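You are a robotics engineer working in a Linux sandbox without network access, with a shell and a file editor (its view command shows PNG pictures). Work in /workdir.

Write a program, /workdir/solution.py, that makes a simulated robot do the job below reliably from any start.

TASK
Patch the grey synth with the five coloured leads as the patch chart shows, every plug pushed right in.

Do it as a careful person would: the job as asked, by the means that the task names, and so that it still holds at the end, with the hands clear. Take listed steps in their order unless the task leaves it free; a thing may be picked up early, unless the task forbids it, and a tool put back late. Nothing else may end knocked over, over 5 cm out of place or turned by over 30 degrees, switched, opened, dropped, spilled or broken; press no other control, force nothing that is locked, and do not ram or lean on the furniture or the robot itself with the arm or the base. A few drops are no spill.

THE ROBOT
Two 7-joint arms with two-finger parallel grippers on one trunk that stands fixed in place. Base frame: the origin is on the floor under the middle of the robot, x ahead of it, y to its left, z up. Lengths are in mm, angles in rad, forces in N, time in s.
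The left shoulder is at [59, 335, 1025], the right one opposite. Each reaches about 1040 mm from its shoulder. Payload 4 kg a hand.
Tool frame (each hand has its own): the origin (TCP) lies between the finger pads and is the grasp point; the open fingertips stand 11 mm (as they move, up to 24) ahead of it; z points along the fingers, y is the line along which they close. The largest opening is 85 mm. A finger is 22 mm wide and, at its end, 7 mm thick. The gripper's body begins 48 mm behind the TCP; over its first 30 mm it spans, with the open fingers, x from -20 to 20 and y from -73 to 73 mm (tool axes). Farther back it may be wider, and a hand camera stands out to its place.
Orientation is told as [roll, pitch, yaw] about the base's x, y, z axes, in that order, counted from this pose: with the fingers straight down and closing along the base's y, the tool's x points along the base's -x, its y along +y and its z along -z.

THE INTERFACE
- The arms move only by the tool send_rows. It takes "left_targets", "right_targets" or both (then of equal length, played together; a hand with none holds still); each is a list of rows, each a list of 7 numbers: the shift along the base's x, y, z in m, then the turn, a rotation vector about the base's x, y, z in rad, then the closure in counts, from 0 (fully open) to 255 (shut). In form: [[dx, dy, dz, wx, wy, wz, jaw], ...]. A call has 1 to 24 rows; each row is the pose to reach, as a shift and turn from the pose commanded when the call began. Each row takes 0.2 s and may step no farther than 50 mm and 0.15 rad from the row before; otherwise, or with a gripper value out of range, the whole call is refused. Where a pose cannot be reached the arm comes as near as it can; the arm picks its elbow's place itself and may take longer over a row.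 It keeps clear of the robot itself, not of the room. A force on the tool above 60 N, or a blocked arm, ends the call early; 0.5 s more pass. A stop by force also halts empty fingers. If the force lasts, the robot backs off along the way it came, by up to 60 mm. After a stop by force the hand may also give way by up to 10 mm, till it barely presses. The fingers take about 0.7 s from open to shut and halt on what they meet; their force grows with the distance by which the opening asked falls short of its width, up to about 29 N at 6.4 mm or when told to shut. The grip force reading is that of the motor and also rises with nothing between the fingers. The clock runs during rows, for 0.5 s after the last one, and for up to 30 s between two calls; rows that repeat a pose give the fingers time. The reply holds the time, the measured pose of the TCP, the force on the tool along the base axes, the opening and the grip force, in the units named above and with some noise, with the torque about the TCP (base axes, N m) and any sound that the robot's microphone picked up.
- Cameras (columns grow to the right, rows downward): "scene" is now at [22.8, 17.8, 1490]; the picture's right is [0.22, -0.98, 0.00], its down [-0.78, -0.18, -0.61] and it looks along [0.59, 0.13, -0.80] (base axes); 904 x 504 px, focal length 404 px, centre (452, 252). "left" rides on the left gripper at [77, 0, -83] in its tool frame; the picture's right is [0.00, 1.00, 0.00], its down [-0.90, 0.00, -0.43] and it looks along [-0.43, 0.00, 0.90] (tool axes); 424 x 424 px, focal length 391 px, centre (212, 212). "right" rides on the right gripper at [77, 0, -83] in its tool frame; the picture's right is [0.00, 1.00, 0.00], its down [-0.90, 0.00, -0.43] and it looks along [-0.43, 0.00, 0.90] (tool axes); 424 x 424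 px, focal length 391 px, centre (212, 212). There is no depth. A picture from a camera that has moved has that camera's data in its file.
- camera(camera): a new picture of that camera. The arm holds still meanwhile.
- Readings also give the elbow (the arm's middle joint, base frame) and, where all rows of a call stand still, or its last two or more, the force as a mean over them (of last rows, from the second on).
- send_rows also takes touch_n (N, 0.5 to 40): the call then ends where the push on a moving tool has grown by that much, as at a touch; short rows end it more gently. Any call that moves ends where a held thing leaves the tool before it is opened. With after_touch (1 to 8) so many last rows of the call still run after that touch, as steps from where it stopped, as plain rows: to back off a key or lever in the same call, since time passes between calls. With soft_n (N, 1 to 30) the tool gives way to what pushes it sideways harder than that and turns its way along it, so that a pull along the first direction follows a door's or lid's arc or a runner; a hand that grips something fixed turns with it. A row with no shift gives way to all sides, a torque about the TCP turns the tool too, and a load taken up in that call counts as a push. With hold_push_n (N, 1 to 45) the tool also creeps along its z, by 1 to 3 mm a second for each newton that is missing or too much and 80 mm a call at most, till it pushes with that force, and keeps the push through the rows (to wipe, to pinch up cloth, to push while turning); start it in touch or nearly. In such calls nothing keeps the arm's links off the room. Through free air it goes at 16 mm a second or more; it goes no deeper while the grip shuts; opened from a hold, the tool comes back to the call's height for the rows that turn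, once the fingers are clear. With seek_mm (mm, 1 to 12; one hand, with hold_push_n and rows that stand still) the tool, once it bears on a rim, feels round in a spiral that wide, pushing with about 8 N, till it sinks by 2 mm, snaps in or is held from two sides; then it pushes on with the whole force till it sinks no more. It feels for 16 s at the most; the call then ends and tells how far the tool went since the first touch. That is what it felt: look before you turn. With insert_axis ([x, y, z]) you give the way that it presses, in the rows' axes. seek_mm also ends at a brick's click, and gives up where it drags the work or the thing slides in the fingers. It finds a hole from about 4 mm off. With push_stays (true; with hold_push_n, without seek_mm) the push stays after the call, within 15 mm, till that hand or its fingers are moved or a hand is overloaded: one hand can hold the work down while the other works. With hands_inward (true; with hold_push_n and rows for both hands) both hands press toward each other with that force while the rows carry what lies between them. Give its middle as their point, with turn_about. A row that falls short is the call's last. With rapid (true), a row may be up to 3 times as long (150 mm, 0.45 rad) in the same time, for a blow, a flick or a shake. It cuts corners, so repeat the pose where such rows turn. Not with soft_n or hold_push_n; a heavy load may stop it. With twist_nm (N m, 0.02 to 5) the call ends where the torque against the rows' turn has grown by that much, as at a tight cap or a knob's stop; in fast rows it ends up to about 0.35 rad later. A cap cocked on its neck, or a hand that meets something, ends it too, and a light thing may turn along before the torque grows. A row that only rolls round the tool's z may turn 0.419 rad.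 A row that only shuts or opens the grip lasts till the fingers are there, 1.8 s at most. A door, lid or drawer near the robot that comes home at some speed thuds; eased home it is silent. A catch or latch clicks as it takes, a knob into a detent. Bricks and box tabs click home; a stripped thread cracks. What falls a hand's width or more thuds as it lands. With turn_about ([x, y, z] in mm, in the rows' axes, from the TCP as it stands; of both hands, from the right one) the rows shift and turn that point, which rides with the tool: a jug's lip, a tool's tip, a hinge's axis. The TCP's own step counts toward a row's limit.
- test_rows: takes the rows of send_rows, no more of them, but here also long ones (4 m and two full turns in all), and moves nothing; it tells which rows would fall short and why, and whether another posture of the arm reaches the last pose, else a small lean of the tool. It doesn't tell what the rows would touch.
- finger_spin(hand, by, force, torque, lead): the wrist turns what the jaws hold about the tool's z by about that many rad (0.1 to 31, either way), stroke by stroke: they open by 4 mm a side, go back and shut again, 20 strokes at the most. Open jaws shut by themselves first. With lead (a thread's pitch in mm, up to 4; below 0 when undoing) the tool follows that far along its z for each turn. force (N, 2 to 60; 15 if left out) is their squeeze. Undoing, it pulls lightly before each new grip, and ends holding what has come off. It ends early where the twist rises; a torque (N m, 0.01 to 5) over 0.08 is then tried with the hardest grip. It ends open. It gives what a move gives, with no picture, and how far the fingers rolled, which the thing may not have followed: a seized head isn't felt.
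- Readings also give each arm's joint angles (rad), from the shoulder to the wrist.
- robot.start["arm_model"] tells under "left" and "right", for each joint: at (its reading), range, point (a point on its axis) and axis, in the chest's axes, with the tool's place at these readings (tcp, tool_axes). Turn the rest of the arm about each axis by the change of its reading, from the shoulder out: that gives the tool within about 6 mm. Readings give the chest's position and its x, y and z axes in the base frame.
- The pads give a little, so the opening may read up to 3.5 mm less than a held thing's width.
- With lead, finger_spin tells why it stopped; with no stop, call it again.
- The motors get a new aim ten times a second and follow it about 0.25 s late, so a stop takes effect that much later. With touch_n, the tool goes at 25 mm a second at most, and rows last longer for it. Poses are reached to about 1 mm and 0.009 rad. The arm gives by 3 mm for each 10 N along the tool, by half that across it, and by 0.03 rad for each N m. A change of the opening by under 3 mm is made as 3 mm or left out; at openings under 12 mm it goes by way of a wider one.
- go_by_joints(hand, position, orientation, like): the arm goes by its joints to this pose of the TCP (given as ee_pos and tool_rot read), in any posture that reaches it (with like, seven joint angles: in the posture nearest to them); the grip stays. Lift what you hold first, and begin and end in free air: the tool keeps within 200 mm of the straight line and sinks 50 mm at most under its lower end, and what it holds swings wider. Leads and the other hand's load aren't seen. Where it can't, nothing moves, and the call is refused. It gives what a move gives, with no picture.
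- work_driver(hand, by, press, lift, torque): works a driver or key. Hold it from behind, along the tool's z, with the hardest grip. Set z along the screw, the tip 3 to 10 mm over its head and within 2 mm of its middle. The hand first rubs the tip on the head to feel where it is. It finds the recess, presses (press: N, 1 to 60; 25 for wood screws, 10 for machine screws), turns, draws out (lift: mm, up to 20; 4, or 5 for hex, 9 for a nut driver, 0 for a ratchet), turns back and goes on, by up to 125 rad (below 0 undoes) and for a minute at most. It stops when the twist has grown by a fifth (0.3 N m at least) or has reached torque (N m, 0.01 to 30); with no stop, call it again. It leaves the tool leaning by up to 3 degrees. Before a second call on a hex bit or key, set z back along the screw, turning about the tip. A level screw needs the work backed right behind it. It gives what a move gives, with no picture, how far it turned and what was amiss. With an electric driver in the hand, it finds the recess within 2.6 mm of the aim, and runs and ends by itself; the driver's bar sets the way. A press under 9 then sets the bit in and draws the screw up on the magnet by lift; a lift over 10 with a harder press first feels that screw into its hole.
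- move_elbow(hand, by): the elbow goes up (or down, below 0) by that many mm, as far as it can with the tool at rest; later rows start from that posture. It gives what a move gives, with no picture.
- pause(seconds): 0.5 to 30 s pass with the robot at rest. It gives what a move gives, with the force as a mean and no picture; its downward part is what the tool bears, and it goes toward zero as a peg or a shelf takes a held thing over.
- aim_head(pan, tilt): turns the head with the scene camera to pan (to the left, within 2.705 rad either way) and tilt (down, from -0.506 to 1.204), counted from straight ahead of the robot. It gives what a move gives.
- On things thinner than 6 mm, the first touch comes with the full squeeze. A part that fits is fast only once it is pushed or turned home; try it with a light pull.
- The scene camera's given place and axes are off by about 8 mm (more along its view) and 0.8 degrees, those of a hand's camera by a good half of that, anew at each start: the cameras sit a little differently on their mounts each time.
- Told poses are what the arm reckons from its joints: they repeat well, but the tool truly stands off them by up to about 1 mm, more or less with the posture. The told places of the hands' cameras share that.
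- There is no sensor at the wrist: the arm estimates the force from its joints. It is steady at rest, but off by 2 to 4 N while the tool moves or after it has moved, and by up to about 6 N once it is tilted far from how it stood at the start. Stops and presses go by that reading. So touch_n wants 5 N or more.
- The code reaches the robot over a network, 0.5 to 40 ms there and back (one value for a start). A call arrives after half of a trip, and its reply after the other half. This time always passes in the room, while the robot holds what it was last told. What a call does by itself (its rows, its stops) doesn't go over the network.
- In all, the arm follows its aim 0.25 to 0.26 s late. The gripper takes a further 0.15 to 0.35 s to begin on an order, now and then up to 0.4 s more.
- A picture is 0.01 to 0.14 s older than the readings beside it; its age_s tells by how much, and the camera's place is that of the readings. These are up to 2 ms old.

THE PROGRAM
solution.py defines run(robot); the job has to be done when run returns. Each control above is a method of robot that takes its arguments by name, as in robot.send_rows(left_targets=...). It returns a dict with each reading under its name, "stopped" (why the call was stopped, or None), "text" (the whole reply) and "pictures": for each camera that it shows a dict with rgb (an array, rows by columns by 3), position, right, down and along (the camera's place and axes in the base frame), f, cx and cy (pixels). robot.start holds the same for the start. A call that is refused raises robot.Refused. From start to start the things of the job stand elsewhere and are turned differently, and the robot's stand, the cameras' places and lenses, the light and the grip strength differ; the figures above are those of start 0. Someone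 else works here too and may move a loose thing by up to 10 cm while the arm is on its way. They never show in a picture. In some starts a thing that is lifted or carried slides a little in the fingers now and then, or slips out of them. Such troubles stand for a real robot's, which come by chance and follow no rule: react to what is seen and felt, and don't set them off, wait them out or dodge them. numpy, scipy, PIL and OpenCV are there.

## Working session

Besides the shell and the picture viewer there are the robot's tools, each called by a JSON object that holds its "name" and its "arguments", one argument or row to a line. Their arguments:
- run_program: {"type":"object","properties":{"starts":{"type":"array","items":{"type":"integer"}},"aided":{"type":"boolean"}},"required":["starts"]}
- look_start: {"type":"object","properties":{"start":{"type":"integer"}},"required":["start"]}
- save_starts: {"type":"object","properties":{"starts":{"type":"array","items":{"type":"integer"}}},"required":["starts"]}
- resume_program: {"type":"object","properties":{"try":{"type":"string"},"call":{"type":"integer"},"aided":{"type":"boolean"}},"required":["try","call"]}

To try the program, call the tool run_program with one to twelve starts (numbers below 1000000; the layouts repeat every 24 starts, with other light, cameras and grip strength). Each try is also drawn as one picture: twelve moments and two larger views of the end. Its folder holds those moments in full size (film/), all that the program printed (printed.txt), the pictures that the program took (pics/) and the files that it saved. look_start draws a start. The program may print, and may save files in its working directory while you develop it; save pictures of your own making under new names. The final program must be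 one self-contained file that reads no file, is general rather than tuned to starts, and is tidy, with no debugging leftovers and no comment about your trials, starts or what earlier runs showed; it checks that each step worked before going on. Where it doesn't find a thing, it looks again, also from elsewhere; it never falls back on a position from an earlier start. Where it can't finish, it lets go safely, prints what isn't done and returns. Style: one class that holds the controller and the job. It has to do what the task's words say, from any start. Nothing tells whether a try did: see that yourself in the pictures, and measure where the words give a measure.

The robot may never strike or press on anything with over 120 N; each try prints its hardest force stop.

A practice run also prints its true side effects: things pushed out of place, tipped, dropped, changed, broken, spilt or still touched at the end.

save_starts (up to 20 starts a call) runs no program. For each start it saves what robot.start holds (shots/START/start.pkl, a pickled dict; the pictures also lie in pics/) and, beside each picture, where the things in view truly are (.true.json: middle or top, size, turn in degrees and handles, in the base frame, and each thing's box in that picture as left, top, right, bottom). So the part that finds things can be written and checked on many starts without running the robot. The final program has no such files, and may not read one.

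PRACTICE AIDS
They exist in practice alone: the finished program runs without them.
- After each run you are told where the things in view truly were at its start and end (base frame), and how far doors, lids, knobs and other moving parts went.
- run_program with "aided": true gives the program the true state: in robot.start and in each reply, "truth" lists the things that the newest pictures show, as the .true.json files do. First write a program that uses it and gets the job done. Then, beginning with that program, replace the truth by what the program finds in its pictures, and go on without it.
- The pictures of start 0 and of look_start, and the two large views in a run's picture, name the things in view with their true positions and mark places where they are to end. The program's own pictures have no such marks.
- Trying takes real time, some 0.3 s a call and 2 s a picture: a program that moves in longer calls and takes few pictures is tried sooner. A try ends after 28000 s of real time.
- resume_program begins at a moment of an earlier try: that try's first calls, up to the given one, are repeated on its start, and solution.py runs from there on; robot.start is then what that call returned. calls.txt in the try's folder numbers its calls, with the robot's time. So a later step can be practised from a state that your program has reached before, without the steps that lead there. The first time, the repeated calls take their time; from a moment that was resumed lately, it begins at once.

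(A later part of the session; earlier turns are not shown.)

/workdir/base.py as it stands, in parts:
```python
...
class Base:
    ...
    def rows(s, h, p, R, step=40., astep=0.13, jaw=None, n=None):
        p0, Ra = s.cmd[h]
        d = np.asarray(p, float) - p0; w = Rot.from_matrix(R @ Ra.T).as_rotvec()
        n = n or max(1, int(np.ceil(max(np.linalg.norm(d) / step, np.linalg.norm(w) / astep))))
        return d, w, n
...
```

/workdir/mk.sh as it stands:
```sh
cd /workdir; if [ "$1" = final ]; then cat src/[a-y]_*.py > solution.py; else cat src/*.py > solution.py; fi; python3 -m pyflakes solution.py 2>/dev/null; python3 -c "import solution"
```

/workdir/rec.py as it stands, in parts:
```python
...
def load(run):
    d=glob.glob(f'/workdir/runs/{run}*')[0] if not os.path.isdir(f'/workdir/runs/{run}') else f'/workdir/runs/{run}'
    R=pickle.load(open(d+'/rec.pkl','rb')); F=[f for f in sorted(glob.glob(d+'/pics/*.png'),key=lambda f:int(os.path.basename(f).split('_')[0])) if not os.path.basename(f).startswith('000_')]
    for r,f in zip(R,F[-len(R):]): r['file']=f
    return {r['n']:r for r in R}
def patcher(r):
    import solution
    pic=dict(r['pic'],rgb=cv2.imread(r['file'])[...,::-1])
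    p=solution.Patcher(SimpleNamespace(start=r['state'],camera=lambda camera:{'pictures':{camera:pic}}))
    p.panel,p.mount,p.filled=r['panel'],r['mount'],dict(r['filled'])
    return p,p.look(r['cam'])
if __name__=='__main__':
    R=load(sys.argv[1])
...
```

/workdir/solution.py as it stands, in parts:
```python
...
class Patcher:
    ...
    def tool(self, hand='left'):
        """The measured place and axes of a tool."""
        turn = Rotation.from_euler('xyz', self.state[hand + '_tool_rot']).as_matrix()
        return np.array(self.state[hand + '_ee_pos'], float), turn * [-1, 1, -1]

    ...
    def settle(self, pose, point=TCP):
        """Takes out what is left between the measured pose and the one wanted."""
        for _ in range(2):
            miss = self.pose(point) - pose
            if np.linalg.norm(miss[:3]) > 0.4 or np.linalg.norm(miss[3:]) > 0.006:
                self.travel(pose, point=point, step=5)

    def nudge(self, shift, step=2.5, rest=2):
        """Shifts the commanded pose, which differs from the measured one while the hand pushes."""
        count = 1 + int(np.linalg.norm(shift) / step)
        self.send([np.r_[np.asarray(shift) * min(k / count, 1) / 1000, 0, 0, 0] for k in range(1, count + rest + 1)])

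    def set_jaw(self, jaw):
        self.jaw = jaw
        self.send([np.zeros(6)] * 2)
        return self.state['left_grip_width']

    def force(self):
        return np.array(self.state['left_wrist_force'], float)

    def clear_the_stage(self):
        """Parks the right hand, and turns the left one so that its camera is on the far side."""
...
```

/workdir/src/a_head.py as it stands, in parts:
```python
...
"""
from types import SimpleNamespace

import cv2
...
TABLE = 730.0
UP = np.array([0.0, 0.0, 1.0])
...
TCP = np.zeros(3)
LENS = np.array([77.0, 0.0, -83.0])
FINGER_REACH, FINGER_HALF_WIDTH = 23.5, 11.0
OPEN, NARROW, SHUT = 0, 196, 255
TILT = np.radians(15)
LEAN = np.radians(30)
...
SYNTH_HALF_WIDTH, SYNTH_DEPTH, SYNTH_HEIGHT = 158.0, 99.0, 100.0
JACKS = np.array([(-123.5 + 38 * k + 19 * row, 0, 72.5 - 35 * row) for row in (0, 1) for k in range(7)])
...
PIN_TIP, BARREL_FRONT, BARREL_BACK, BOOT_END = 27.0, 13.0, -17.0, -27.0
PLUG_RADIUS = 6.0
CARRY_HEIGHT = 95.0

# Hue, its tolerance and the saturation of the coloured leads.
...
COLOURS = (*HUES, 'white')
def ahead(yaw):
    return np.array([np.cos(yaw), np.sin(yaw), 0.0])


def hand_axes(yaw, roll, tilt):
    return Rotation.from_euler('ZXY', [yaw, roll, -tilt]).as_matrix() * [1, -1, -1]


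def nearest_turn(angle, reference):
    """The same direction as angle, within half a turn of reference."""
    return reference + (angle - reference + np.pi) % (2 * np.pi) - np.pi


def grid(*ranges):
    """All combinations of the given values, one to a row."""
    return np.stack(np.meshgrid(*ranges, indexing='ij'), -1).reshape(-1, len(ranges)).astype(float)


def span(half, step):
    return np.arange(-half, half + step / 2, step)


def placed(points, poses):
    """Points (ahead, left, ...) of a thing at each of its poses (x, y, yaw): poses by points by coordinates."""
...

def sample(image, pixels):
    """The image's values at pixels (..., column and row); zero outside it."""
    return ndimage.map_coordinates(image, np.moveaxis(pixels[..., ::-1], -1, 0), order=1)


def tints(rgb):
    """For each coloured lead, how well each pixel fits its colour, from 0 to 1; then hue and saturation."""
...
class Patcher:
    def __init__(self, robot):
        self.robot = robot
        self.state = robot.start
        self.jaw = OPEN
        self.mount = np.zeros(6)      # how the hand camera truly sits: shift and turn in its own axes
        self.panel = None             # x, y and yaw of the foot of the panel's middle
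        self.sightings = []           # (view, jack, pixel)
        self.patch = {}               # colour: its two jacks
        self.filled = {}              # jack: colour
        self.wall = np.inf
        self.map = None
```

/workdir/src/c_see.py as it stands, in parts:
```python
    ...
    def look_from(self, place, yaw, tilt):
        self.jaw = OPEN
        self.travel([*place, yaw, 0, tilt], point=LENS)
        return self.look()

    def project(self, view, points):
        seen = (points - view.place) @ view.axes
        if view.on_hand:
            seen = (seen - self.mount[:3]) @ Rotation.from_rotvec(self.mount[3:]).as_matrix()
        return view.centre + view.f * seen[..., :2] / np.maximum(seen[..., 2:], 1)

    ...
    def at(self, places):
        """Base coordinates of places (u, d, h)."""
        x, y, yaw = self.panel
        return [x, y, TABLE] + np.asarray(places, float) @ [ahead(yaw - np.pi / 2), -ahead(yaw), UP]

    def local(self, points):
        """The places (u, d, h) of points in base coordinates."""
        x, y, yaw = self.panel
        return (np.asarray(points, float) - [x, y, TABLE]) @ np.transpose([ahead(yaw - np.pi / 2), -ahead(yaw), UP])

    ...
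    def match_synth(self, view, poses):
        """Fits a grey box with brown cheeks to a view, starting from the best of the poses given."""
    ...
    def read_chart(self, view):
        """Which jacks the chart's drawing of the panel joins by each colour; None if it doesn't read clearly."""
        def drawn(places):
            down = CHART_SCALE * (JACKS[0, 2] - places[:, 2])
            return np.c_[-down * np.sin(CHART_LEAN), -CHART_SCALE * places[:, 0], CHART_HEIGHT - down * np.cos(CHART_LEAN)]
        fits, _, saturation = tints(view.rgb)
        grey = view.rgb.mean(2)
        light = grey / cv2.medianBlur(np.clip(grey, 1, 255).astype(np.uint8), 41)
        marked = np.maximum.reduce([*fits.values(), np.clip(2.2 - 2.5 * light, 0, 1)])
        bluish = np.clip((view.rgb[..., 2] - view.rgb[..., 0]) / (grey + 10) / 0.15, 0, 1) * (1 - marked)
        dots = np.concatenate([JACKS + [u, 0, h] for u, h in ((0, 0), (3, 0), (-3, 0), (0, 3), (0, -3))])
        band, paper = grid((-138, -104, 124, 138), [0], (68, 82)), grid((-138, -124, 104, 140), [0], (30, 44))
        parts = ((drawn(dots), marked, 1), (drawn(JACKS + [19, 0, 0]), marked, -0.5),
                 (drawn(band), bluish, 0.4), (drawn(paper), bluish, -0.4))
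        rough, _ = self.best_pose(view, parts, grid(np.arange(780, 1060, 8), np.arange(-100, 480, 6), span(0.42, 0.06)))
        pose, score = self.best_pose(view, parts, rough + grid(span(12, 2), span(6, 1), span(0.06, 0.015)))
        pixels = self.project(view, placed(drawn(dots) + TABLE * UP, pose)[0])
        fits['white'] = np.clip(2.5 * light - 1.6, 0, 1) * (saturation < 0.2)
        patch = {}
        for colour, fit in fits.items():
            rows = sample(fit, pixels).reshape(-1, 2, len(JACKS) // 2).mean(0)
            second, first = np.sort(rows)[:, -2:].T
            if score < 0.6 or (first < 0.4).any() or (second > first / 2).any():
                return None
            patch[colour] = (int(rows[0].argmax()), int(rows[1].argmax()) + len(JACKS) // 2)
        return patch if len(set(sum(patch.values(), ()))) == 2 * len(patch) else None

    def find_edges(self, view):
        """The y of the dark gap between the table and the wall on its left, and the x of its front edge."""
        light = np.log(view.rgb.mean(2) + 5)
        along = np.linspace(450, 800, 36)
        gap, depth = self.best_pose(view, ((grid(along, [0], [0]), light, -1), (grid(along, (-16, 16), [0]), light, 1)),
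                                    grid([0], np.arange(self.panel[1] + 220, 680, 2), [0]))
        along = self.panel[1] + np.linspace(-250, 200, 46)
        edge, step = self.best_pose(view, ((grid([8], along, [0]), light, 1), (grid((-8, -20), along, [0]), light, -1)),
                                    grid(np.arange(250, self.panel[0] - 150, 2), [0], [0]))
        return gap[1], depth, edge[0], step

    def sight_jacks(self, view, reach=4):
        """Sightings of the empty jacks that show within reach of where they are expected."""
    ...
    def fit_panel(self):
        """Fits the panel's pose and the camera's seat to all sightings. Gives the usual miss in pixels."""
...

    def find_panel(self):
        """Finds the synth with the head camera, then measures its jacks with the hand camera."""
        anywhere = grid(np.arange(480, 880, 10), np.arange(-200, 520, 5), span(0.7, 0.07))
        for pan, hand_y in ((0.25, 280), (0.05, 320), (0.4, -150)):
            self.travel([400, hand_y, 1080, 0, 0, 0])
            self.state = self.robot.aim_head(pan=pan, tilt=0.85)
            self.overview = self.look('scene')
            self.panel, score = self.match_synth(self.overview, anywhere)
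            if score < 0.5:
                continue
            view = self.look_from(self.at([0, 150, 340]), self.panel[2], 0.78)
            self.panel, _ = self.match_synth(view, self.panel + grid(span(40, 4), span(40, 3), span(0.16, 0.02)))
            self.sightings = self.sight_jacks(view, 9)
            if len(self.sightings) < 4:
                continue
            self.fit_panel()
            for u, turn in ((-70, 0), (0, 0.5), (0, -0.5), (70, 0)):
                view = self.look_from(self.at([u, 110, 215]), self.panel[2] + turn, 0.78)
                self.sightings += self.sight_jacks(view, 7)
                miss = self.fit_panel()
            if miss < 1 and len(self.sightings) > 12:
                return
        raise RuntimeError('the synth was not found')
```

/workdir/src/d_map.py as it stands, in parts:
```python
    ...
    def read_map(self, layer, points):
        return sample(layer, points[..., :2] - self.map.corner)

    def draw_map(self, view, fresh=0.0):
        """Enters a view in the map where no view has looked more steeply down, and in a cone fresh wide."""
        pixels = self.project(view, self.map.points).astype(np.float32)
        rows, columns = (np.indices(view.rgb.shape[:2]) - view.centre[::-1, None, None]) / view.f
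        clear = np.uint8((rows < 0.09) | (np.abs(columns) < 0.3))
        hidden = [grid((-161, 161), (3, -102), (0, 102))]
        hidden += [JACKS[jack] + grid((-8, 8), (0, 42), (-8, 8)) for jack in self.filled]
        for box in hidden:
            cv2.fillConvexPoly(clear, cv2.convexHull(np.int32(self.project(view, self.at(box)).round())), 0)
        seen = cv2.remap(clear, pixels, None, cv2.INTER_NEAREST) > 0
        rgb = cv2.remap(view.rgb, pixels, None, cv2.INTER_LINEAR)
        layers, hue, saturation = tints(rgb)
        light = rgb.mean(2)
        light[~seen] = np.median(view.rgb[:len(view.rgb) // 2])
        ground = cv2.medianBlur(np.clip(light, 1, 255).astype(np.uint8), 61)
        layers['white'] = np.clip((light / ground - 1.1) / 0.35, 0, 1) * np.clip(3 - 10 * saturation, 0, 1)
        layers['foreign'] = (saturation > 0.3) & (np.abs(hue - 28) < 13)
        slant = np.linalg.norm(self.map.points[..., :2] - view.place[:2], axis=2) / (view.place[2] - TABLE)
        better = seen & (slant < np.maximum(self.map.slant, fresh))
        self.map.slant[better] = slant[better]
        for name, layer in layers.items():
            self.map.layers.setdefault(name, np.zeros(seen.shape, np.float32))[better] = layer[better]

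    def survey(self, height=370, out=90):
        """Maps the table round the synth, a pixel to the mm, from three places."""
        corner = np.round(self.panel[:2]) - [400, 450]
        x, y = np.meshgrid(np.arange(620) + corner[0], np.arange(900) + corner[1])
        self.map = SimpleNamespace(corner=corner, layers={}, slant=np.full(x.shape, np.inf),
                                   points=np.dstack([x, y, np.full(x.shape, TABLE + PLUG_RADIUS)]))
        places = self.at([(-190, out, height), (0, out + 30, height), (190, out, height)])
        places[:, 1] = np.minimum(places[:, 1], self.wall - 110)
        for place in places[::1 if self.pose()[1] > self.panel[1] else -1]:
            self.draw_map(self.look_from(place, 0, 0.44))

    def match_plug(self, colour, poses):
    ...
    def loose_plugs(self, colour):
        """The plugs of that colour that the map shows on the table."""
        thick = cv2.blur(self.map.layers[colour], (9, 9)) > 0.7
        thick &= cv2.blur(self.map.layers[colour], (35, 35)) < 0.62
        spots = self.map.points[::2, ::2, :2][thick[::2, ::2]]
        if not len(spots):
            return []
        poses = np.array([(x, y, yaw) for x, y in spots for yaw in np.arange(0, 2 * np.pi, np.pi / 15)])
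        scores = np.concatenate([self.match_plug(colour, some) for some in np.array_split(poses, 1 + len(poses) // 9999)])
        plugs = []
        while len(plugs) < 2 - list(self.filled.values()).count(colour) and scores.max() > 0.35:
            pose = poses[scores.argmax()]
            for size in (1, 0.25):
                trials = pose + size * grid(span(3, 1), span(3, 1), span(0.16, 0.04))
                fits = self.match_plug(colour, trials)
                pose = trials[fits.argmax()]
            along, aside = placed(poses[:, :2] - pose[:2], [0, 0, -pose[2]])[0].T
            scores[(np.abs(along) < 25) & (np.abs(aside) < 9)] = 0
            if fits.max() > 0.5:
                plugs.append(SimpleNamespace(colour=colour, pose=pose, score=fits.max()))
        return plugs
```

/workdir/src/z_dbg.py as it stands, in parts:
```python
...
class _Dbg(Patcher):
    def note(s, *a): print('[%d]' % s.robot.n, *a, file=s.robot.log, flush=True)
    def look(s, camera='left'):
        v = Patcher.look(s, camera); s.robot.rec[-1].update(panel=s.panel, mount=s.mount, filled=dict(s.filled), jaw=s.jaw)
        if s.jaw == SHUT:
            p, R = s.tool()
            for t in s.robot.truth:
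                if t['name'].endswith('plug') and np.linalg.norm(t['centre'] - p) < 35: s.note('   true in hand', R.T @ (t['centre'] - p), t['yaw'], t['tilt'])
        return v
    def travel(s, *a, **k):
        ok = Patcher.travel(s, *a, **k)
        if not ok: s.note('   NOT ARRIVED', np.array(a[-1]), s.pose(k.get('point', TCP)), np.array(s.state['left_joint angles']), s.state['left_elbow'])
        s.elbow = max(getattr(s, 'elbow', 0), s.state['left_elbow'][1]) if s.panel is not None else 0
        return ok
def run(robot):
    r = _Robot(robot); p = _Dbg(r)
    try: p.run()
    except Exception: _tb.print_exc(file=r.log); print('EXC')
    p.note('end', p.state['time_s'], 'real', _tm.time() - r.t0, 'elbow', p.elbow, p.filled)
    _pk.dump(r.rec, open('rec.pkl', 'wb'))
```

View /workdir/v/a.png

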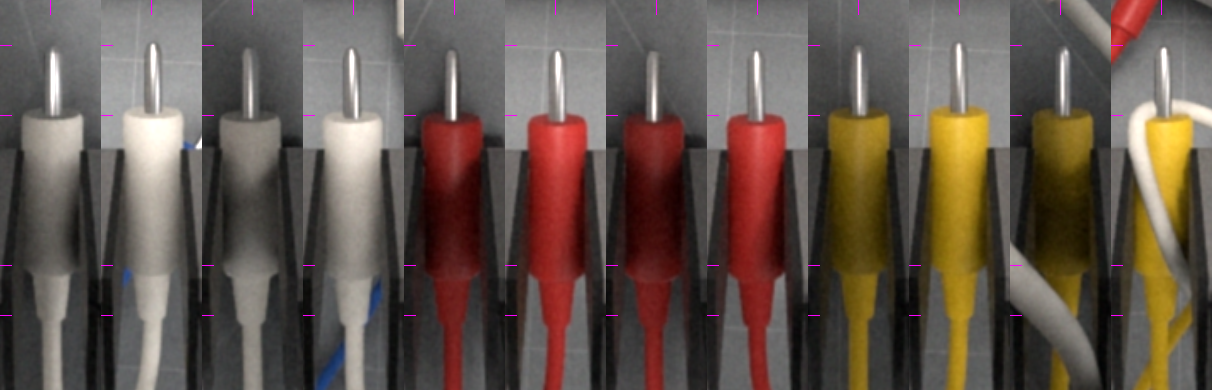

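```bash
cd /workdir && python3 - <<'E'
s=open('src/a_head.py').read()
s=s.replace("from types import SimpleNamespace\n","from functools import cache\nfrom types import SimpleNamespace\n")
s=s.replace("OPEN, NARROW, SHUT = 0, 196, 255\n","""OPEN, FOR_PLUG, FOR_CORD, SHUT = 0, 196, 214, 255
# Cross-sections (z, x from, x to, half-width in y) of the nearly shut hand and wrist, and of the camera.
HAND_SECTIONS = ((23, -11, 11, 18), (0, -13, 13, 25), (-26, -20, 20, 42), (-62, -20, 20, 67), (-80, -38, 38, 60),
                 (-140, -42, 42, 42), (-160, -48, 80, 50), (-360, -48, 48, 55))
CAMERA_SECTIONS = ((-72, 55, 102, 24), (-115, 55, 112, 24))
""")
s=s.replace("CARRY_HEIGHT = 95.0\n","""LEAD_LENGTH = 320.0     # from the middle of one plug to that of the other

CARRY_HEIGHT = 95.0
SNAG_FORCE = 8.0
ROOM = 19.0             # free space that the fingers need beside a plug's axis
""")
s=s.replace("def sample(image",'''def relative(points, pose):
    """How far ahead and to the left of a pose (x, y, yaw) the points are."""
    return placed(points[:, :2] - pose[:2], [0, 0, -pose[2]])[0].T


def polyline(*corners, step=4.0):
    return np.concatenate([np.linspace(a, b, 2 + int(np.linalg.norm(np.subtract(b, a)) / step))
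                           for a, b in zip(corners, corners[1:])])


def hand_outline():
    """Points along the edges of the hand, in its tool frame."""
    return np.concatenate([polyline(*[(section[x], y * section[3], section[0]) for section in sections], step=12)
                           for sections in (HAND_SECTIONS, CAMERA_SECTIONS) for x in (1, 2) for y in (-1, 0, 1)])


def sample(image''')
s=s.replace("""        self.wall = np.inf
        self.map = None
""","""        self.wall = None              # the y of the wall on the left
        self.edge = None              # the x of the table's front edge
        self.map = None
        self.setbacks = []            # (colour, x and y) of plugs that could not be had
        self.outline = hand_outline()
""")
open('src/a_head.py','w').write(s)

s=open('src/c_see.py').read()
s=s.replace("""        self.jaw = OPEN
        self.travel([*place, yaw, 0, tilt], point=LENS)
        return self.look()
""",'''        """A picture with the hand's camera at that place; None if it doesn't get there."""
        self.jaw = OPEN
        here = self.pose(LENS)
        corner = np.r_[(here if place[2] > here[2] else place)[:2], max(here[2], place[2]), here[3:]]
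        stops = [corner] if place[2] > here[2] + 200 else []
        self.travel(*stops, [*place, yaw, 0, tilt], point=LENS, rest=3)
        return self.look()
''').replace("; None if it doesn't get there.",".")
s=s.replace("""        here = self.pose(LENS)
        corner = np.r_[(here if place[2] > here[2] else place)[:2], max(here[2], place[2]), here[3:]]
        stops = [corner] if place[2] > here[2] + 200 else []
        self.travel(*stops, [*place""","        self.travel([*place")
s=s.replace("""            if score < 0.6 or (first < 0.4).any() or (second > first / 2).any():
                return None
            patch[colour] = (int(rows[0].argmax()), int(rows[1].argmax()) + len(JACKS) // 2)
        return patch if len(set(sum(patch.values(), ()))) == 2 * len(patch) else None
""","""            if score < 0.7 or (first < 0.4).any() or (second > first / 2).any():
                return None
            patch[colour] = (int(rows[0].argmax()), int(rows[1].argmax()) + len(JACKS) // 2)
        self.chart = pose
        return patch if len(set(sum(patch.values(), ()))) == 2 * len(patch) else None

    def find_patch(self, overview):
        \"\"\"Reads the chart until two pictures agree.\"\"\"
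        self.chart = self.panel + [220, 0, 0]
        readings = [self.read_chart(overview)]
        for aside, back in ((0, 330), (-70, 340), (70, 340), (-140, 360), (140, 360), (0, 300)):
            place = [self.chart[0] - back, min(self.chart[1] + aside, self.wall - 120), TABLE + 430]
            patch = self.read_chart(self.look_from(place, 0, 1.05))
            if patch and patch in readings:
                return patch
            readings.append(patch)
        raise RuntimeError('the chart could not be read')
""")
s=s.replace("""        gap, depth = self.best_pose""","""        gap, _ = self.best_pose""").replace("edge, step = self.best_pose","edge, _ = self.best_pose").replace("return gap[1], depth, edge[0], step","return gap[1], edge[0]")
a=s.index("    def find_panel")
s=s[:a]+'''    def follow_panel(self, view):
        """Takes up small shifts of the synth. Tells whether its jacks are still about where they were."""
        sightings, before = self.sight_jacks(view, 5), self.panel

        def misses(panel):
            self.panel = panel
            return np.concatenate([self.project(view, self.at(JACKS[jack])) - pixel for _, jack, pixel in sightings]
                                  + [(panel - before) / [4, 4, 0.006]])
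        self.panel = least_squares(misses, before, loss='soft_l1', x_scale=[1, 1, 0.005]).x
        return bool(sightings)

    def find_panel(self):
        """Finds the synth with the head camera, then measures its jacks with the hand's. Gives the head's view."""
        anywhere = grid(np.arange(480, 880, 10), np.arange(-200, 520, 5), span(0.7, 0.07))
        for pan, hand_y in ((0.25, 340), (0.05, 340), (0.4, -150)):
            self.travel([360, hand_y, 1120, 0, 0, 0])
            self.state = self.robot.aim_head(pan=pan, tilt=0.85)
            overview = self.look('scene')
            self.panel, score = self.match_synth(overview, anywhere)
            if score < 0.5:
                continue
            rough, (gap, edge) = self.panel, self.find_edges(overview)
            view = self.look_from(self.at([0, 150, 340]), rough[2], 0.78)
            self.panel, _ = self.match_synth(view, rough + grid(span(40, 4), span(40, 3), span(0.16, 0.02)))
            self.sightings = self.sight_jacks(view, 9)
            if len(self.sightings) < 2:
                continue
            self.fit_panel()
            for u, turn in ((-70, 0), (0, 0.5), (0, -0.5), (70, 0)):
                view = self.look_from(self.at([u, 110, 215]), self.panel[2] / 2 + turn, 0.78)
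                self.sightings += self.sight_jacks(view, 7)
                miss = self.fit_panel()
            if miss < 1 and len(self.sightings) > 7:
                self.edge, self.wall = [edge, gap - 15] + (self.panel - rough)[:2]
                return overview
        raise RuntimeError('the synth was not found')

    def barrel_ends(self, view, colour, middle, axes):
        """Where a barrel's front and back show, along the first of the axes, against a plug at middle."""
        image = np.log(view.rgb.mean(2) + 5) if colour == 'white' else tints(view.rgb)[0][colour]
        ends = []
        for end, strips in ((BARREL_FRONT, (2.8, 3.6, 4.4)), (BARREL_BACK - 1, (4.2, 4.7, 5.2))):
            along = end + span(9, 0.1)
            points = middle + grid(along, (*strips, *np.negative(strips)), [0]) @ axes.T
            profile = sample(image, self.project(view, points)).reshape(len(along), -1).mean(1)
            fall = ndimage.gaussian_filter1d(profile, 5, order=1, mode='nearest') * -np.sign(end)
            ends.append(along[fall.argmax()] if fall.max() > 0.004 else np.nan)
        return np.array(ends)

'''
open('src/c_see.py','w').write(s)

s=open('src/d_map.py').read()
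s=s.replace("""        ground = cv2.medianBlur(np.clip(light, 1, 255).astype(np.uint8), 61)
""","""        ground = ndimage.percentile_filter(cv2.resize(light, None, fx=0.2, fy=0.2, interpolation=cv2.INTER_AREA), 66, 15)
        ground = cv2.resize(ground, light.shape[::-1]) + 1
""").replace("(light / ground - 1.1) / 0.35","(light / ground - 1.06) / 0.3")
s=s.replace("""        layers['foreign'] = (saturation > 0.3) & (np.abs(hue - 28) < 13)
""","""        tan = np.uint8((saturation > 0.3) & (np.abs(hue - 28) < 13) & seen & (self.map.points[..., 0] > self.edge + 25))
        layers['foreign'] = cv2.dilate(cv2.erode(tan, np.ones((7, 7))), np.ones((35, 35)))
""")
s=s.replace('''        """Maps the table round the synth, a pixel to the mm, from three places."""''','''        """Maps the table round the synth, a pixel to the mm. Tells whether the synth is where it was."""''')
s=s.replace("""        for place in places[::1 if self.pose()[1] > self.panel[1] else -1]:
            self.draw_map(self.look_from(place, 0, 0.44))
""","""        views = [self.look_from(place, 0, 0.52) for place in places[::1 if self.pose()[1] > self.panel[1] else -1]]
        for view in views:
            self.draw_map(view)
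        return any(self.sight_jacks(view) for view in views)
""")
s=s.replace("along, aside = placed(poses[:, :2] - pose[:2], [0, 0, -pose[2]])[0].T","along, aside = relative(poses, pose)")
s+='''    def mapped_points(self, colour):
        """The x and y of points on the lead of that colour."""
        mask = cv2.morphologyEx(np.uint8(self.map.layers[colour] > 0.45), cv2.MORPH_OPEN, np.ones((2, 2)))
        _, labels, stats, _ = cv2.connectedComponentsWithStats(mask)
        solid = (mask > 0) & (stats[labels, cv2.CC_STAT_AREA] > 30) & (self.map.points[..., 0] > self.edge + 10)
        return self.map.points[::2, ::2, :2][solid[::2, ::2]]

    def trace_cord(self, plug):
        """Poses (x, y, yaw toward the plug) along the cord behind a plug, 5 mm apart."""
        layer = cv2.GaussianBlur(self.map.layers[plug.colour], (0, 0), 1.2)
        turns, feeler = span(0.45, 0.05), grid((-3, -6, -9, -12, -15), [0])
        path = [plug.pose + BOOT_END * ahead(plug.pose[2])]
        while len(path) < 32:
            fits = self.read_map(layer, placed(feeler, path[-1] + np.outer(turns, UP))).mean(1) - 0.25 * np.abs(turns)
            if fits.max() < 0.2:
                break
            yaw = path[-1][2] + turns[fits.argmax()]
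            path.append(np.r_[path[-1][:2], yaw] - 5 * ahead(yaw))
        return np.array(path)

'''
open('src/d_map.py','w').write(s)
E
git init -q . 2>/dev/null; rm -rf .git; mv src/e_act.py src/f_act.py
cat > src/e_plan.py <<'E'
    # ------------------------------------------------------------------ choosing the next plug

    @staticmethod
    def grasp_pose(pose, tilt=TILT, front=BARREL_FRONT - 4):
        """The hand's pose with its fingertips just over the table, reaching to front ahead of a pose (x, y, yaw)."""
        low = FINGER_REACH * np.cos(tilt) + FINGER_HALF_WIDTH * np.sin(tilt)
        fore = FINGER_REACH * np.sin(tilt) + FINGER_HALF_WIDTH * np.cos(tilt)
        place = np.r_[pose[:2], TABLE + low + 0.8] + ahead(pose[2]) * (front - fore)
        return np.r_[place, nearest_turn(pose[2], -0.4), 0, tilt]

    def collides(self, pose):
        """Whether the hand at that pose would meet the wall, the synth, a seated plug or someone else's things."""
        points = pose[:3] + self.outline @ hand_axes(*pose[3:]).T
        u, d, h = self.local(points).T
        hit = (np.abs(u) < SYNTH_HALF_WIDTH + 4) & (d < 5) & (d > -SYNTH_DEPTH - 4) & (h < SYNTH_HEIGHT + 4)
        for jack in self.filled:
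            hit |= (np.abs(u - JACKS[jack, 0]) < 12) & (d > 0) & (d < 42) & (h < JACKS[jack, 2] + 9)
        hit |= (h < 85) & (self.read_map(self.map.layers['foreign'], points) > 0.5)
        return hit.any() or points[:, 1].max() > self.wall

    @staticmethod
    def clearance(pose, points, own=False):
        """The distance from the axis of a plug at that pose to the nearest of the points on a lead."""
        along, aside = relative(points, pose)
        distance = np.hypot(along - np.clip(along, -10, 15), aside)
        if own:
            distance = distance[(along > BARREL_FRONT + 4) | (np.abs(aside) > 9.5 + 0.6 * np.maximum(-20 - along, 0))]
        return distance.min(initial=100)

    def room_at(self, pose, colour):
        return min(self.clearance(pose, self.mapped_points(other), other == colour) for other in COLOURS)

    @staticmethod
    def lean_for(jack, filled):
        """The roll that keeps the fingers off the plugs above a jack; None if there are plugs on both sides."""
        sides = [np.sign(JACKS[jack, 0] - JACKS[other, 0]) for other in filled
                 if JACKS[other, 2] > JACKS[jack, 2] and abs(JACKS[other, 0] - JACKS[jack, 0]) < 30]
        return None if len(sides) == 2 else LEAN * sum(sides)

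    def on_table(self, *places):
        """The x and y of places (u, d)."""
        return self.at(np.c_[np.array(places, float), np.zeros(len(places))])[:, :2]

    def loop_shape(self, jacks):
        """Points below a lead that has both its plugs in."""
        left, right = np.sort(JACKS[list(jacks), 0])
        middle, half = (left + right) / 2, max(22, 0.32 * (right - left))
        depth = 182 - 0.1 * (right - left)
        return polyline(*self.on_table((left, 0), (left, 45), (middle - half, depth - 35), (middle, depth),
                                       (middle + half, depth - 35), (right, 45), (right, 0)))

    def trailing_shape(self, jack, pose):
        """Where a loose plug at pose is drawn when the other one goes to a jack, and points below the lead then."""
        u = JACKS[jack, 0]
        anchor, socket, boot = self.on_table((u, 150), (u, 0), (u, 50))
        offset = pose[:2] - anchor
        place = anchor + offset * np.clip(np.linalg.norm(offset), 110, 190) / np.linalg.norm(offset)
        bend = self.on_table((u, 180))[0]
        bend = place + (bend - place) * 160 / np.linalg.norm(bend - place)
        yaw = np.arctan2(*(place - bend)[::-1])
        return np.r_[place, yaw], polyline(socket, boot, bend, place + BARREL_FRONT * ahead(yaw)[:2])

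    def stages(self, colour):
        """The states that a lead may pass through, its present one first, and the moves between them.

        A move is (plug's pose, jack, next state, cost); the cost is for a plug that is hard to get at and for
        a cord that would come to cross itself.
        """
        def move(pose, jack, stage, cost=0.0):
            failures = sum(other == colour and np.linalg.norm(place - pose[:2]) < 15 for other, place in self.setbacks)
            return pose, jack, stage, cost + 0.7 * failures + self.collides(self.grasp_pose(pose))
        empty = [jack for jack in self.patch[colour] if jack not in self.filled]
        poses = [plug.pose for plug in self.loose_plugs(colour)]
        now = SimpleNamespace(points=self.mapped_points(colour), jacks=[], moves=[], doubt=3)
        done = SimpleNamespace(points=self.loop_shape(self.patch[colour]), jacks=empty, moves=[], doubt=7)
        stages = [now, done]
        for index, pose in enumerate(poses):
            for jack in empty:
                if len(empty) == 1 or len(poses) == 1:
                    now.moves.append(move(pose, jack, 1))
                    continue
                other, last = poses[1 - index], sum(empty) - jack
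                trailed, points = self.trailing_shape(jack, other)
                side = np.sign(relative(other[None], pose)[1][0])
                crossed = side * (JACKS[jack, 0] - self.local(np.r_[other[:2], 0])[0]) < 20
                twisted = side * (JACKS[jack, 0] - JACKS[last, 0]) < 0
                stages.append(SimpleNamespace(points=points, jacks=[jack], moves=[move(trailed, last, 1, 0.02)], doubt=10))
                now.moves.append(move(pose, jack, len(stages) - 1, 0.4 * crossed + 0.03 * twisted))
        return stages

    def plan(self):
        """The plug and jack that begin the order in which plugs are least likely to lie under or beside other leads."""
        leads = [self.stages(colour) for colour in COLOURS]

        @cache
        def risk(lead, stage, index, other, other_stage):
            mine, theirs = leads[lead][stage], leads[other][other_stage]
            room = self.clearance(mine.moves[index][0], theirs.points, other == lead)
            return 1 / (1 + np.exp((room - ROOM) / max(mine.doubt, theirs.doubt)))

        @cache
        def best(state):
            filled = [*self.filled, *(jack for stages, stage in zip(leads, state) for jack in stages[stage].jacks)]
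            waiting = sum(stage > 1 for stage in state)
            options = []
            for lead, stage in enumerate(state):
                for index, (pose, jack, following, cost) in enumerate(leads[lead][stage].moves):
                    lean = self.lean_for(jack, filled)
                    if lean is None:
                        return 100, None
                    cost += max(risk(lead, stage, index, *other) for other in enumerate(state))
                    cost = cost * (1 + 0.01 * len(filled)) + 0.15 * bool(lean) + 0.05 * waiting
                    cost += best((*state[:lead], following, *state[lead + 1:]))[0]
                    options.append((cost, (SimpleNamespace(colour=COLOURS[lead], pose=pose), jack)))
            shut_in = any(self.lean_for(jack, filled) is None
                          for jacks in self.patch.values() for jack in jacks if jack not in filled)
            return min(options, key=lambda option: option[0], default=(100 * shut_in, None))
        cost, step = best((0,) * len(leads))
        self.note('plan cost', round(cost, 2))
        return step if cost < 100 else None

    def plan_drag(self, plug):
        """Where to pinch the cord of a plug that is hard to get at, and the poses to draw that place through."""
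        cord = self.trace_cord(plug)
        own = self.mapped_points(plug.colour)
        others = np.concatenate([self.mapped_points(colour) for colour in COLOURS if colour != plug.colour])
        leg = np.r_[polyline(plug.pose + 15 * ahead(plug.pose[2]), cord[0]), cord]
        moving = np.linalg.norm(own[:, None] - leg[:, :2], axis=2).min(1, initial=100) < 8
        fixed = np.r_[others, own[~moving]]
        seated = [jack for jack in self.patch[plug.colour] if jack in self.filled]
        options = []
        for index in range(3, len(cord), 2):
            pinch, length = cord[index], 5 * index - BOOT_END
            along, aside = relative(fixed, pinch)
            room = np.hypot(np.maximum(np.abs(along) - 4, 0), aside).min(initial=100)
            if room < 16 or pinch[0] < self.edge + 10 or self.collides(self.pinch_pose(pinch)):
                continue
            for direction, distance in grid(np.arange(0, 2 * np.pi, np.pi / 8), (45, 80, 120)):
                path, end = [pinch], plug.pose
                for part in np.linspace(0.2, 1, 5):
                    place = pinch[:2] + part * distance * ahead(direction)[:2]
                    yaw = nearest_turn(np.arctan2(*(end[:2] - place)[::-1]), path[-1][2])
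                    end = np.r_[place, yaw] + np.linalg.norm(plug.pose[:2] - pinch[:2]) * ahead(yaw)
                    path.append(np.r_[place, yaw])
                if np.cos(direction - pinch[2]) > 0.45 or min(place[0], end[0] - 30) < self.edge + 15:
                    continue
                cost = 0.002 * length + 0.001 * distance + max(0, 24 - room) / 30
                cost += 1 / (1 + np.exp((self.clearance(end, fixed) - ROOM - 5) / 8))
                cost += 0.4 * (min(self.clearance(pose, others) for pose in path) < 12)
                for jack in seated:
                    boot, anchor = self.on_table((JACKS[jack, 0], 40), (JACKS[jack, 0], 150))
                    cost += 10 * (np.linalg.norm(place - boot) > 0.75 * (LEAD_LENGTH - 27 - length))
                    cost += 0.004 * abs(np.linalg.norm(end[:2] - anchor) - 150)
                options.append((cost, path, end))
        for cost, path, end in sorted(options, key=lambda option: option[0]):
            if cost < 10 and not any(map(self.collides, [self.grasp_pose(end), *map(self.pinch_pose, path)])):
                self.note('drag plan', round(cost, 2), 'pinch', self.uv(path[0]), 'to', self.uv(path[-1]), 'plug to', self.uv(end))
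                return np.array(path)
        return None

    def pinch_pose(self, pose):
        return self.grasp_pose(pose, 0, FINGER_HALF_WIDTH)

E
cat > src/f_act.py <<'E'
    # ------------------------------------------------------------------ handling a plug

    def look_closely(self, pose):
        """Maps the table afresh from straight above a pose (x, y, yaw)."""
        yaw = nearest_turn(pose[2], -0.4)
        self.draw_map(self.look_from(np.r_[pose[:2], TABLE + 220], yaw, 0.35), fresh=0.6)

    def grip(self, grasp, jaw):
        """Comes down on a grasp pose and shuts the fingers. Gives their opening; None if something is in the way."""
        self.set_jaw(jaw)
        over = grasp + np.r_[20 * UP, 0, 0, 0]
        if not self.travel(np.r_[over[:2], self.pose()[2], over[3:]], over, step=20, rest=2):
            return None
        self.settle(over)
        before = self.force()
        arrived = self.travel(grasp, step=6, rest=2)
        self.note('down', self.pose() - grasp, self.force() - before)
        if not arrived or (self.force() - before)[2] > 6 or self.pose()[2] > grasp[2] + 1.8:
            return None
        self.set_jaw(SHUT)
        return self.set_jaw(SHUT)

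    def let_go(self):
        """Opens the fingers a little and leaves the way they point, till the hand is high over everything."""
        if self.jaw == SHUT:
            self.set_jaw(FOR_PLUG)
            self.set_jaw(FOR_PLUG)
        for _ in range(3):
            here = self.pose()
            away = here + np.r_[-self.tool()[1][:, 2] * np.clip(TABLE + 135 - here[2], 0, 110), 0, 0, 0]
            if self.travel(away, np.r_[away[:2], max(here[2], TABLE + 190), here[3], 0, here[5]], step=25):
                return

    def carry(self, *stops, point=TCP):
        """Like travel, but slowly and minding the force, lest a cord that has caught pull at the synth."""
        stops, stalls = list(stops), 0
        while stops and stalls < 4:
            before = self.force()
            if self.travel(stops[0], point=point, step=15, rest=2 * (len(stops) == 1), touch_n=SNAG_FORCE):
                stops.pop(0)
            elif not self.state['stopped'] and np.linalg.norm((self.pose(point) - stops[0])[:3]) < 8:
                stops.pop(0)
            else:
                self.note('   stalled', self.force() - before)
                stalls += 1 if np.linalg.norm(self.force() - before) < 0.8 * SNAG_FORCE else 4
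        return not stops

    def drag(self, plug):
        """Draws a plug by its cord to where the fingers have room for it."""
        path = self.plan_drag(plug)
        if path is None:
            return False
        self.look_closely(path[0])
        path = self.plan_drag(self.found_again(plug) or plug)
        width = None if path is None else self.grip(self.pinch_pose(path[0]), FOR_CORD)
        self.note('pinch', width)
        if width is not None:
            poses = np.array([self.pinch_pose(pose) for pose in path[[0, 2, -1]]])
            poses[:, 2] += 14
            poses[:, 3] = np.unwrap(poses[:, 3])
            if self.carry(*poses):
                self.travel(poses[-1] - np.r_[11 * UP, 0, 0, 0], step=6)
        self.let_go()
        return width is not None

    def found_again(self, plug):
        near = [other for other in self.loose_plugs(plug.colour) if np.linalg.norm((other.pose - plug.pose)[:2]) < 12]
        return near[0] if near else None

    def held_ends(self, colour, tip):
        """A picture of the plug in the hand, and where its barrel ends in that."""
        view = self.look()
        place, axes = view.tool
        axes = axes @ hand_axes(0, 0, TILT).T
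        return view, self.barrel_ends(view, colour, place + view.tool[1] @ tip - PIN_TIP * axes[:, 0], axes)

    def transfer(self, plug, jack):
        """Takes a plug from the table to a jack and pushes it home; if that fails, puts it back."""
        grasp = self.grasp_pose(plug.pose)
        width = self.grip(grasp, FOR_PLUG)
        self.note('shut', width)
        if width is None or abs(width - 2 * PLUG_RADIUS) > 2:
            return False
        place, axes = self.tool()
        tip = axes.T @ (np.r_[plug.pose[:2], TABLE + PLUG_RADIUS] + PIN_TIP * ahead(grasp[3]) - place) * [1, 0, 1]
        _, ends = self.held_ends(plug.colour, tip)
        start = self.pose(tip)
        u, d, _ = self.local(start[:3])
        way = [np.r_[start[:2], TABLE + CARRY_HEIGHT, start[3:]],
               np.r_[self.at([JACKS[jack, 0], 50, CARRY_HEIGHT + 10]), self.panel[2], 0, TILT + 0.35]]
        if d < 30:
            way.insert(1, np.r_[self.at([u, 50, CARRY_HEIGHT]), start[3:]])
        if self.carry(*way, point=tip):
            view, ends_now = self.held_ends(plug.colour, tip)
            before = self.panel
            self.synth_in_place = self.follow_panel(view)
            self.note('front', ends, ends_now - ends, 'width', self.state['left_grip_width'], 'panel', (self.panel - before) * [1, 1, 100])
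            if self.synth_in_place and np.abs(ends_now - ends).max() < 1.5 and self.insert(tip, jack):
                return True
        self.put_back(start, way[:-1], tip)
        return False

    def put_back(self, start, way, tip):
        here = self.pose(tip)
        if self.state['left_grip_width'] < PLUG_RADIUS:
            return
        over = way[::-1] if np.linalg.norm(here[:2] - start[:2]) > 15 else []
        rise = [np.r_[here[:2], TABLE + CARRY_HEIGHT, here[3:]]] if over else []
        self.travel(*rise, *over, start + np.r_[20 * UP, 0, 0, 0], point=tip, step=15)
        self.carry(start + np.r_[4 * UP, 0, 0, 0], point=tip)

    def insert(self, tip, jack):
        """Feels for the jack with the pin and pushes till the plug snaps in; else ends clear of the panel."""
        yaw, roll = self.panel[2], self.lean_for(jack, self.filled)
        axes = hand_axes(yaw, roll, 0) * [1, 1, -1]
        forward, _, up = axes.T
        hole = self.at(JACKS[jack])

        def pose_at(*offset):
            return np.r_[hole + axes @ offset, yaw, roll, TILT]

        def depth():
            return (self.pose(tip)[:3] - hole) @ forward
        over = pose_at(-18, 0, max(25, 85 - JACKS[jack, 2]))
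        if self.carry(over, pose_at(-12, 0, 0.7), point=tip):
            for right, high in ((0, 0), (0, 2.2), (0, -2.2), (2, 0), (-2, 0), (0, 4.4), (2, 2.5), (-2, 2.5)):
                self.travel(pose_at(-4, right, high + 0.7), point=tip, step=3, rest=2)
                self.settle(pose_at(-4, right, high + 0.7), tip)
                before = self.force()
                self.note(' standoff', (self.pose(tip)[:3] - hole) @ axes, 'roll', roll)
                self.nudge(11 * forward)
                self.note(' probe', right, high, (self.pose(tip)[:3] - hole) @ axes, self.force() - before)
                if depth() > 3.3:
                    pushed = 7
                    for more in (11, 2.5, 2.5, 2.5, 2.5, 2.5):
                        self.nudge(more * (forward + 0.08 * up))
                        pushed += more
                        self.note(' push', pushed, (self.pose(tip)[:3] - hole) @ axes, self.force() - before)
                        if 'snap' in self.state['text'] and depth() > 11:
                            self.nudge((depth() + 1 - pushed) * (forward + 0.08 * up), step=4)
                            return True
                        if (before - self.force()) @ forward > 17:
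                            break
                    self.nudge(-(pushed + 12) * forward, step=4)
                    break
                self.nudge(-11 * forward, step=4)
            self.travel(pose_at(-14, 0, 0), point=tip, step=4)
        self.travel(over, point=tip, step=12)
        return False

    # ------------------------------------------------------------------ the job

    def place_next(self):
        """Deals with the plug that is next by the plan. Tells whether there was one."""
        step = self.plan()
        if step is None:
            return False
        plug, jack = step
        self.note('==', plug.colour, jack, self.uv(plug.pose), 'room', self.room_at(plug.pose, plug.colour))
        blocked = self.collides(self.grasp_pose(plug.pose))
        if not blocked:
            self.look_closely(plug.pose)
            seen = self.found_again(plug)
            if seen is None:
                self.note('not found again')
                self.setbacks.append((plug.colour, plug.pose[:2]))
                return True
            plug = seen
            self.note('close', self.uv(plug.pose), round(plug.score, 2), 'room', self.room_at(plug.pose, plug.colour))
            blocked = self.room_at(plug.pose, plug.colour) < ROOM
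        if blocked:
            worked = self.drag(plug)
        else:
            worked = self.transfer(plug, jack)
            self.let_go()
            if worked:
                self.filled[jack] = plug.colour
        if not worked:
            self.setbacks.append((plug.colour, plug.pose[:2]))
        return True

    def run(self):
        self.clear_the_stage()
        self.patch = self.find_patch(self.find_panel())
        self.note('panel', self.panel, self.mount, len(self.sightings), 'wall', self.wall, 'edge', self.edge, self.patch)
        self.synth_in_place = True
        for _ in range(18):
            if not self.survey() or not self.synth_in_place:
                self.note('SYNTH MOVED')
                self.find_panel()
                self.synth_in_place = True
            elif not self.place_next():
                break


def run(robot):
    Patcher(robot).run()
E
python3 - <<'E'
s=open('/workdir/src/z_dbg.py').read()
s=s.replace("    def look(s, camera","""    def uv(s, p): return (*s.local([*p[:2], 0])[:2].round().astype(int).tolist(), round(np.degrees(nearest_turn(p[2] - s.panel[2], 0))))
    def plan(s):
        s.note('loose', ' '.join(c[0].upper() + str(s.uv(p.pose)) for c in COLOURS for p in s.loose_plugs(c)))
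        col = {'red': (255, 0, 0), 'green': (0, 255, 0), 'blue': (60, 60, 255), 'yellow': (255, 255, 0), 'white': (255, 255, 255), 'foreign': (90, 0, 90)}
        V = sum(s.map.layers[k][..., None] * np.array(col[k]) for k in col) + (s.map.slant < 9)[..., None] * 40
        cv2.imwrite('map%03d.png' % s.robot.n, np.clip(V, 0, 255).astype(np.uint8).transpose(1, 0, 2)[::-1, ::-1, ::-1])
        return Patcher.plan(s)
    def look(s, camera""")
s=s.replace("if not ok: s.note(","if not ok and (s.state['stopped'] or k.get('rest', 1)): s.note(")
s=s.replace("jaw=s.jaw)","jaw=s.jaw, wall=s.wall, edge=s.edge)")
s=s.replace("'elbow', p.elbow, p.filled)","'elbow', p.elbow, len(p.filled))")
open('/workdir/src/z_dbg.py','w').write(s)
s=open('/workdir/rec.py').read()
s=s.replace("    return p,p.look","    p.wall,p.edge=r.get('wall') or 480,r.get('edge') or 395\n    return p,p.look")
open('/workdir/rec.py','w').write(s)
E
sh mk.sh; cat > t_plan.py <<'E'
import numpy as np,cv2,rec,sys,time
import solution; from solution import *
GOOD={'red':(0,9),'yellow':(4,7),'green':(5,10),'blue':(3,11),'white':(6,13)}
def build(R,ns):
    p,_=rec.patcher(R[ns[-1]]); V=[rec.patcher(R[n])[1] for n in ns]
    p.__class__=solution._Dbg; p.robot=SimpleNamespace(n=999,log=sys.stdout); p.patch=GOOD
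    it=iter(V[:3]); p.look_from=lambda *a: next(it)
    t=time.time(); print('synth ok',p.survey(),round(time.time()-t,1))
    for v in V[3:]: p.draw_map(v,0.6)
    return p
if __name__=='__main__':
    R=rec.load(sys.argv[1]); p=build(R,[int(a) for a in sys.argv[2:]])
    t=time.time(); plug,jack=p.plan(); print(plug.colour,jack,p.uv(plug.pose),p.room_at(plug.pose,plug.colour),round(time.time()-t,1))
    for c in COLOURS:
        for g in p.loose_plugs(c):
            r=p.room_at(g.pose,c); print(c,p.uv(g.pose),round(g.score,2),round(r),p.collides(p.grasp_pose(g.pose)))
            if r<ROOM: t=time.time(); p.plan_drag(g); print(round(time.time()-t,1))
E
python3 t_plan.py 009 20 22 24; python3 t_plan.py 009 171 173 175 177; mv map999.png v/a.png
```

```text
synth ok True 0.4
[999] loose R(-213, 18, 24) R(-252, 35, 24) Y(58, 117, -3) Y(16, 115, -3) G(-334, -38, -11) G(-292, -30, -11) B(168, 97, -31) B(132, 75, -31) W(-79, 57, -18) W(-39, 70, -18)
[999] plan cost 3.05
yellow 7 (16, 115, -3) 36.0 1.0
red (-213, 18, 24) 0.98 37 True
red (-252, 35, 24) 0.97 36 False
yellow (58, 117, -3) 0.96 30 False
yellow (16, 115, -3) 0.95 36 False
green (-334, -38, -11) 0.97 35 True
green (-292, -30, -11) 0.97 37 False
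blue (168, 97, -31) 0.98 37 False
blue (132, 75, -31) 0.98 35 False
white (-79, 57, -18) 1.0 3 False
[999] drag plan 0.26 pinch (-99, 116, -23) to (-133, 146, -33) plug to (-99, 94, -33)
0.2
white (-39, 70, -18) 0.98 38 False
synth ok True 0.3
[999] loose Y(97, 69, -41) G(-334, -37, -11) G(-293, -29, -11) B(168, 96, -31) B(132, 75, -33)
[999] plan cost 4.41
yellow 7 (97, 69, -41) 0.041475578156696 0.6
yellow (97, 69, -41) 0.81 0 False
[999] drag plan 0.82 pinch (61, 107, -47) to (2, 161, -47) plug to (40, 125, -47)
0.3
green (-334, -37, -11) 0.97 35 True
green (-293, -29, -11) 0.97 37 False
blue (168, 96, -31) 0.98 20 False
blue (132, 75, -33) 0.8 0 False
[999] drag plan 1.06 pinch (67, 178, -27) to (-45, 219, -54) plug to (54, 148, -54)
0.1
```

View /workdir/v/a.png

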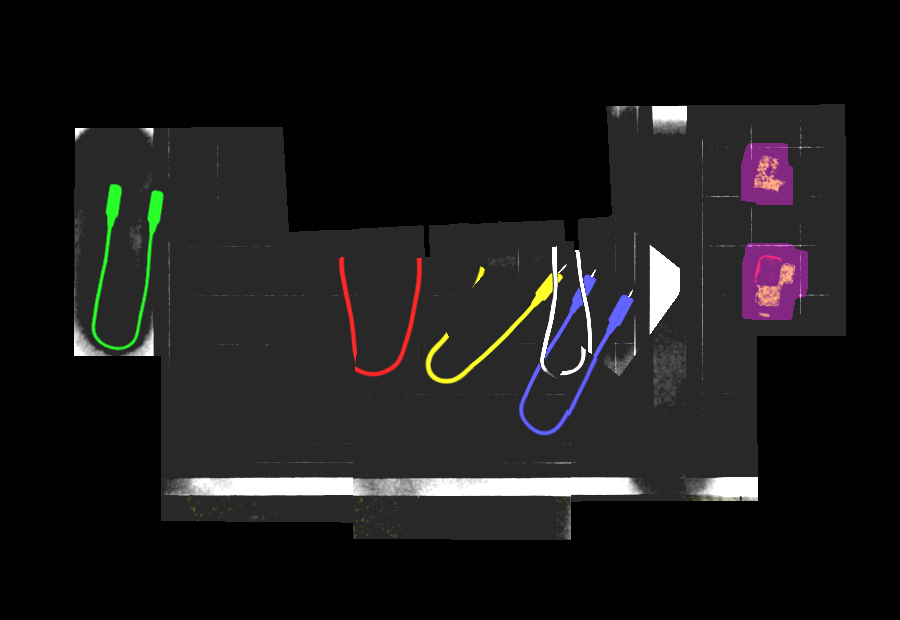

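```bash
cd /workdir && python3 - <<'E'
s=open('src/d_map.py').read()
s=s.replace("""        light[~seen] = np.median(view.rgb[:len(view.rgb) // 2])
        ground = ndimage.percentile_filter(cv2.resize(light, None, fx=0.2, fy=0.2, interpolation=cv2.INTER_AREA), 66, 15)
        ground = cv2.resize(ground, light.shape[::-1]) + 1
""","""        nearest_seen = ndimage.distance_transform_edt(~seen[2::5, 2::5], return_distances=False, return_indices=True)
        ground = ndimage.percentile_filter(light[2::5, 2::5][tuple(nearest_seen)], 66, 15)
        ground = cv2.resize(ground, light.shape[::-1]) + 1
""")
open('src/d_map.py','w').write(s)
s=open('src/e_plan.py').read()
s=s.replace("""        if own:
            distance = distance[(along > BARREL_FRONT + 4) | (np.abs(aside) > 9.5 + 0.6 * np.maximum(-20 - along, 0))]
        return distance.min(initial=100)
""","""        itself = (np.abs(aside) < 4) & (along > 10) & (along < PIN_TIP + 4)
        if own:
            itself |= (along < BARREL_FRONT + 4) & (np.abs(aside) < 9.5 + 0.6 * np.maximum(-20 - along, 0))
        return distance[~itself].min(initial=100)
""")
open('src/e_plan.py','w').write(s)
s=open('src/f_act.py').read()
s=s.replace("fresh=0.6","fresh=0.3")
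open('src/f_act.py','w').write(s)
s=open('src/a_head.py').read()
s=s.replace("(-26, -20, 20, 42), (-62, -20, 20, 67), (-80, -38, 38, 60)","(-26, -16, 16, 41), (-62, -16, 16, 64), (-90, -36, 36, 46)")
open('src/a_head.py','w').write(s)
E
sed -i 's/draw_map(v,0.6)/draw_map(v,0.3)/' t_plan.py; sh mk.sh; python3 t_plan.py 009 20 22 24 | head -4
```

```text
synth ok True 0.4
[999] loose R(-213, 18, 24) R(-252, 35, 24) Y(58, 117, -3) Y(16, 115, -3) G(-334, -38, -11) G(-292, -30, -11) B(168, 97, -31) B(132, 75, -31) W(-79, 57, -18) W(-39, 70, -18)
[999] plan cost 3.05
yellow 7 (16, 115, -3) 36.0 0.9
```

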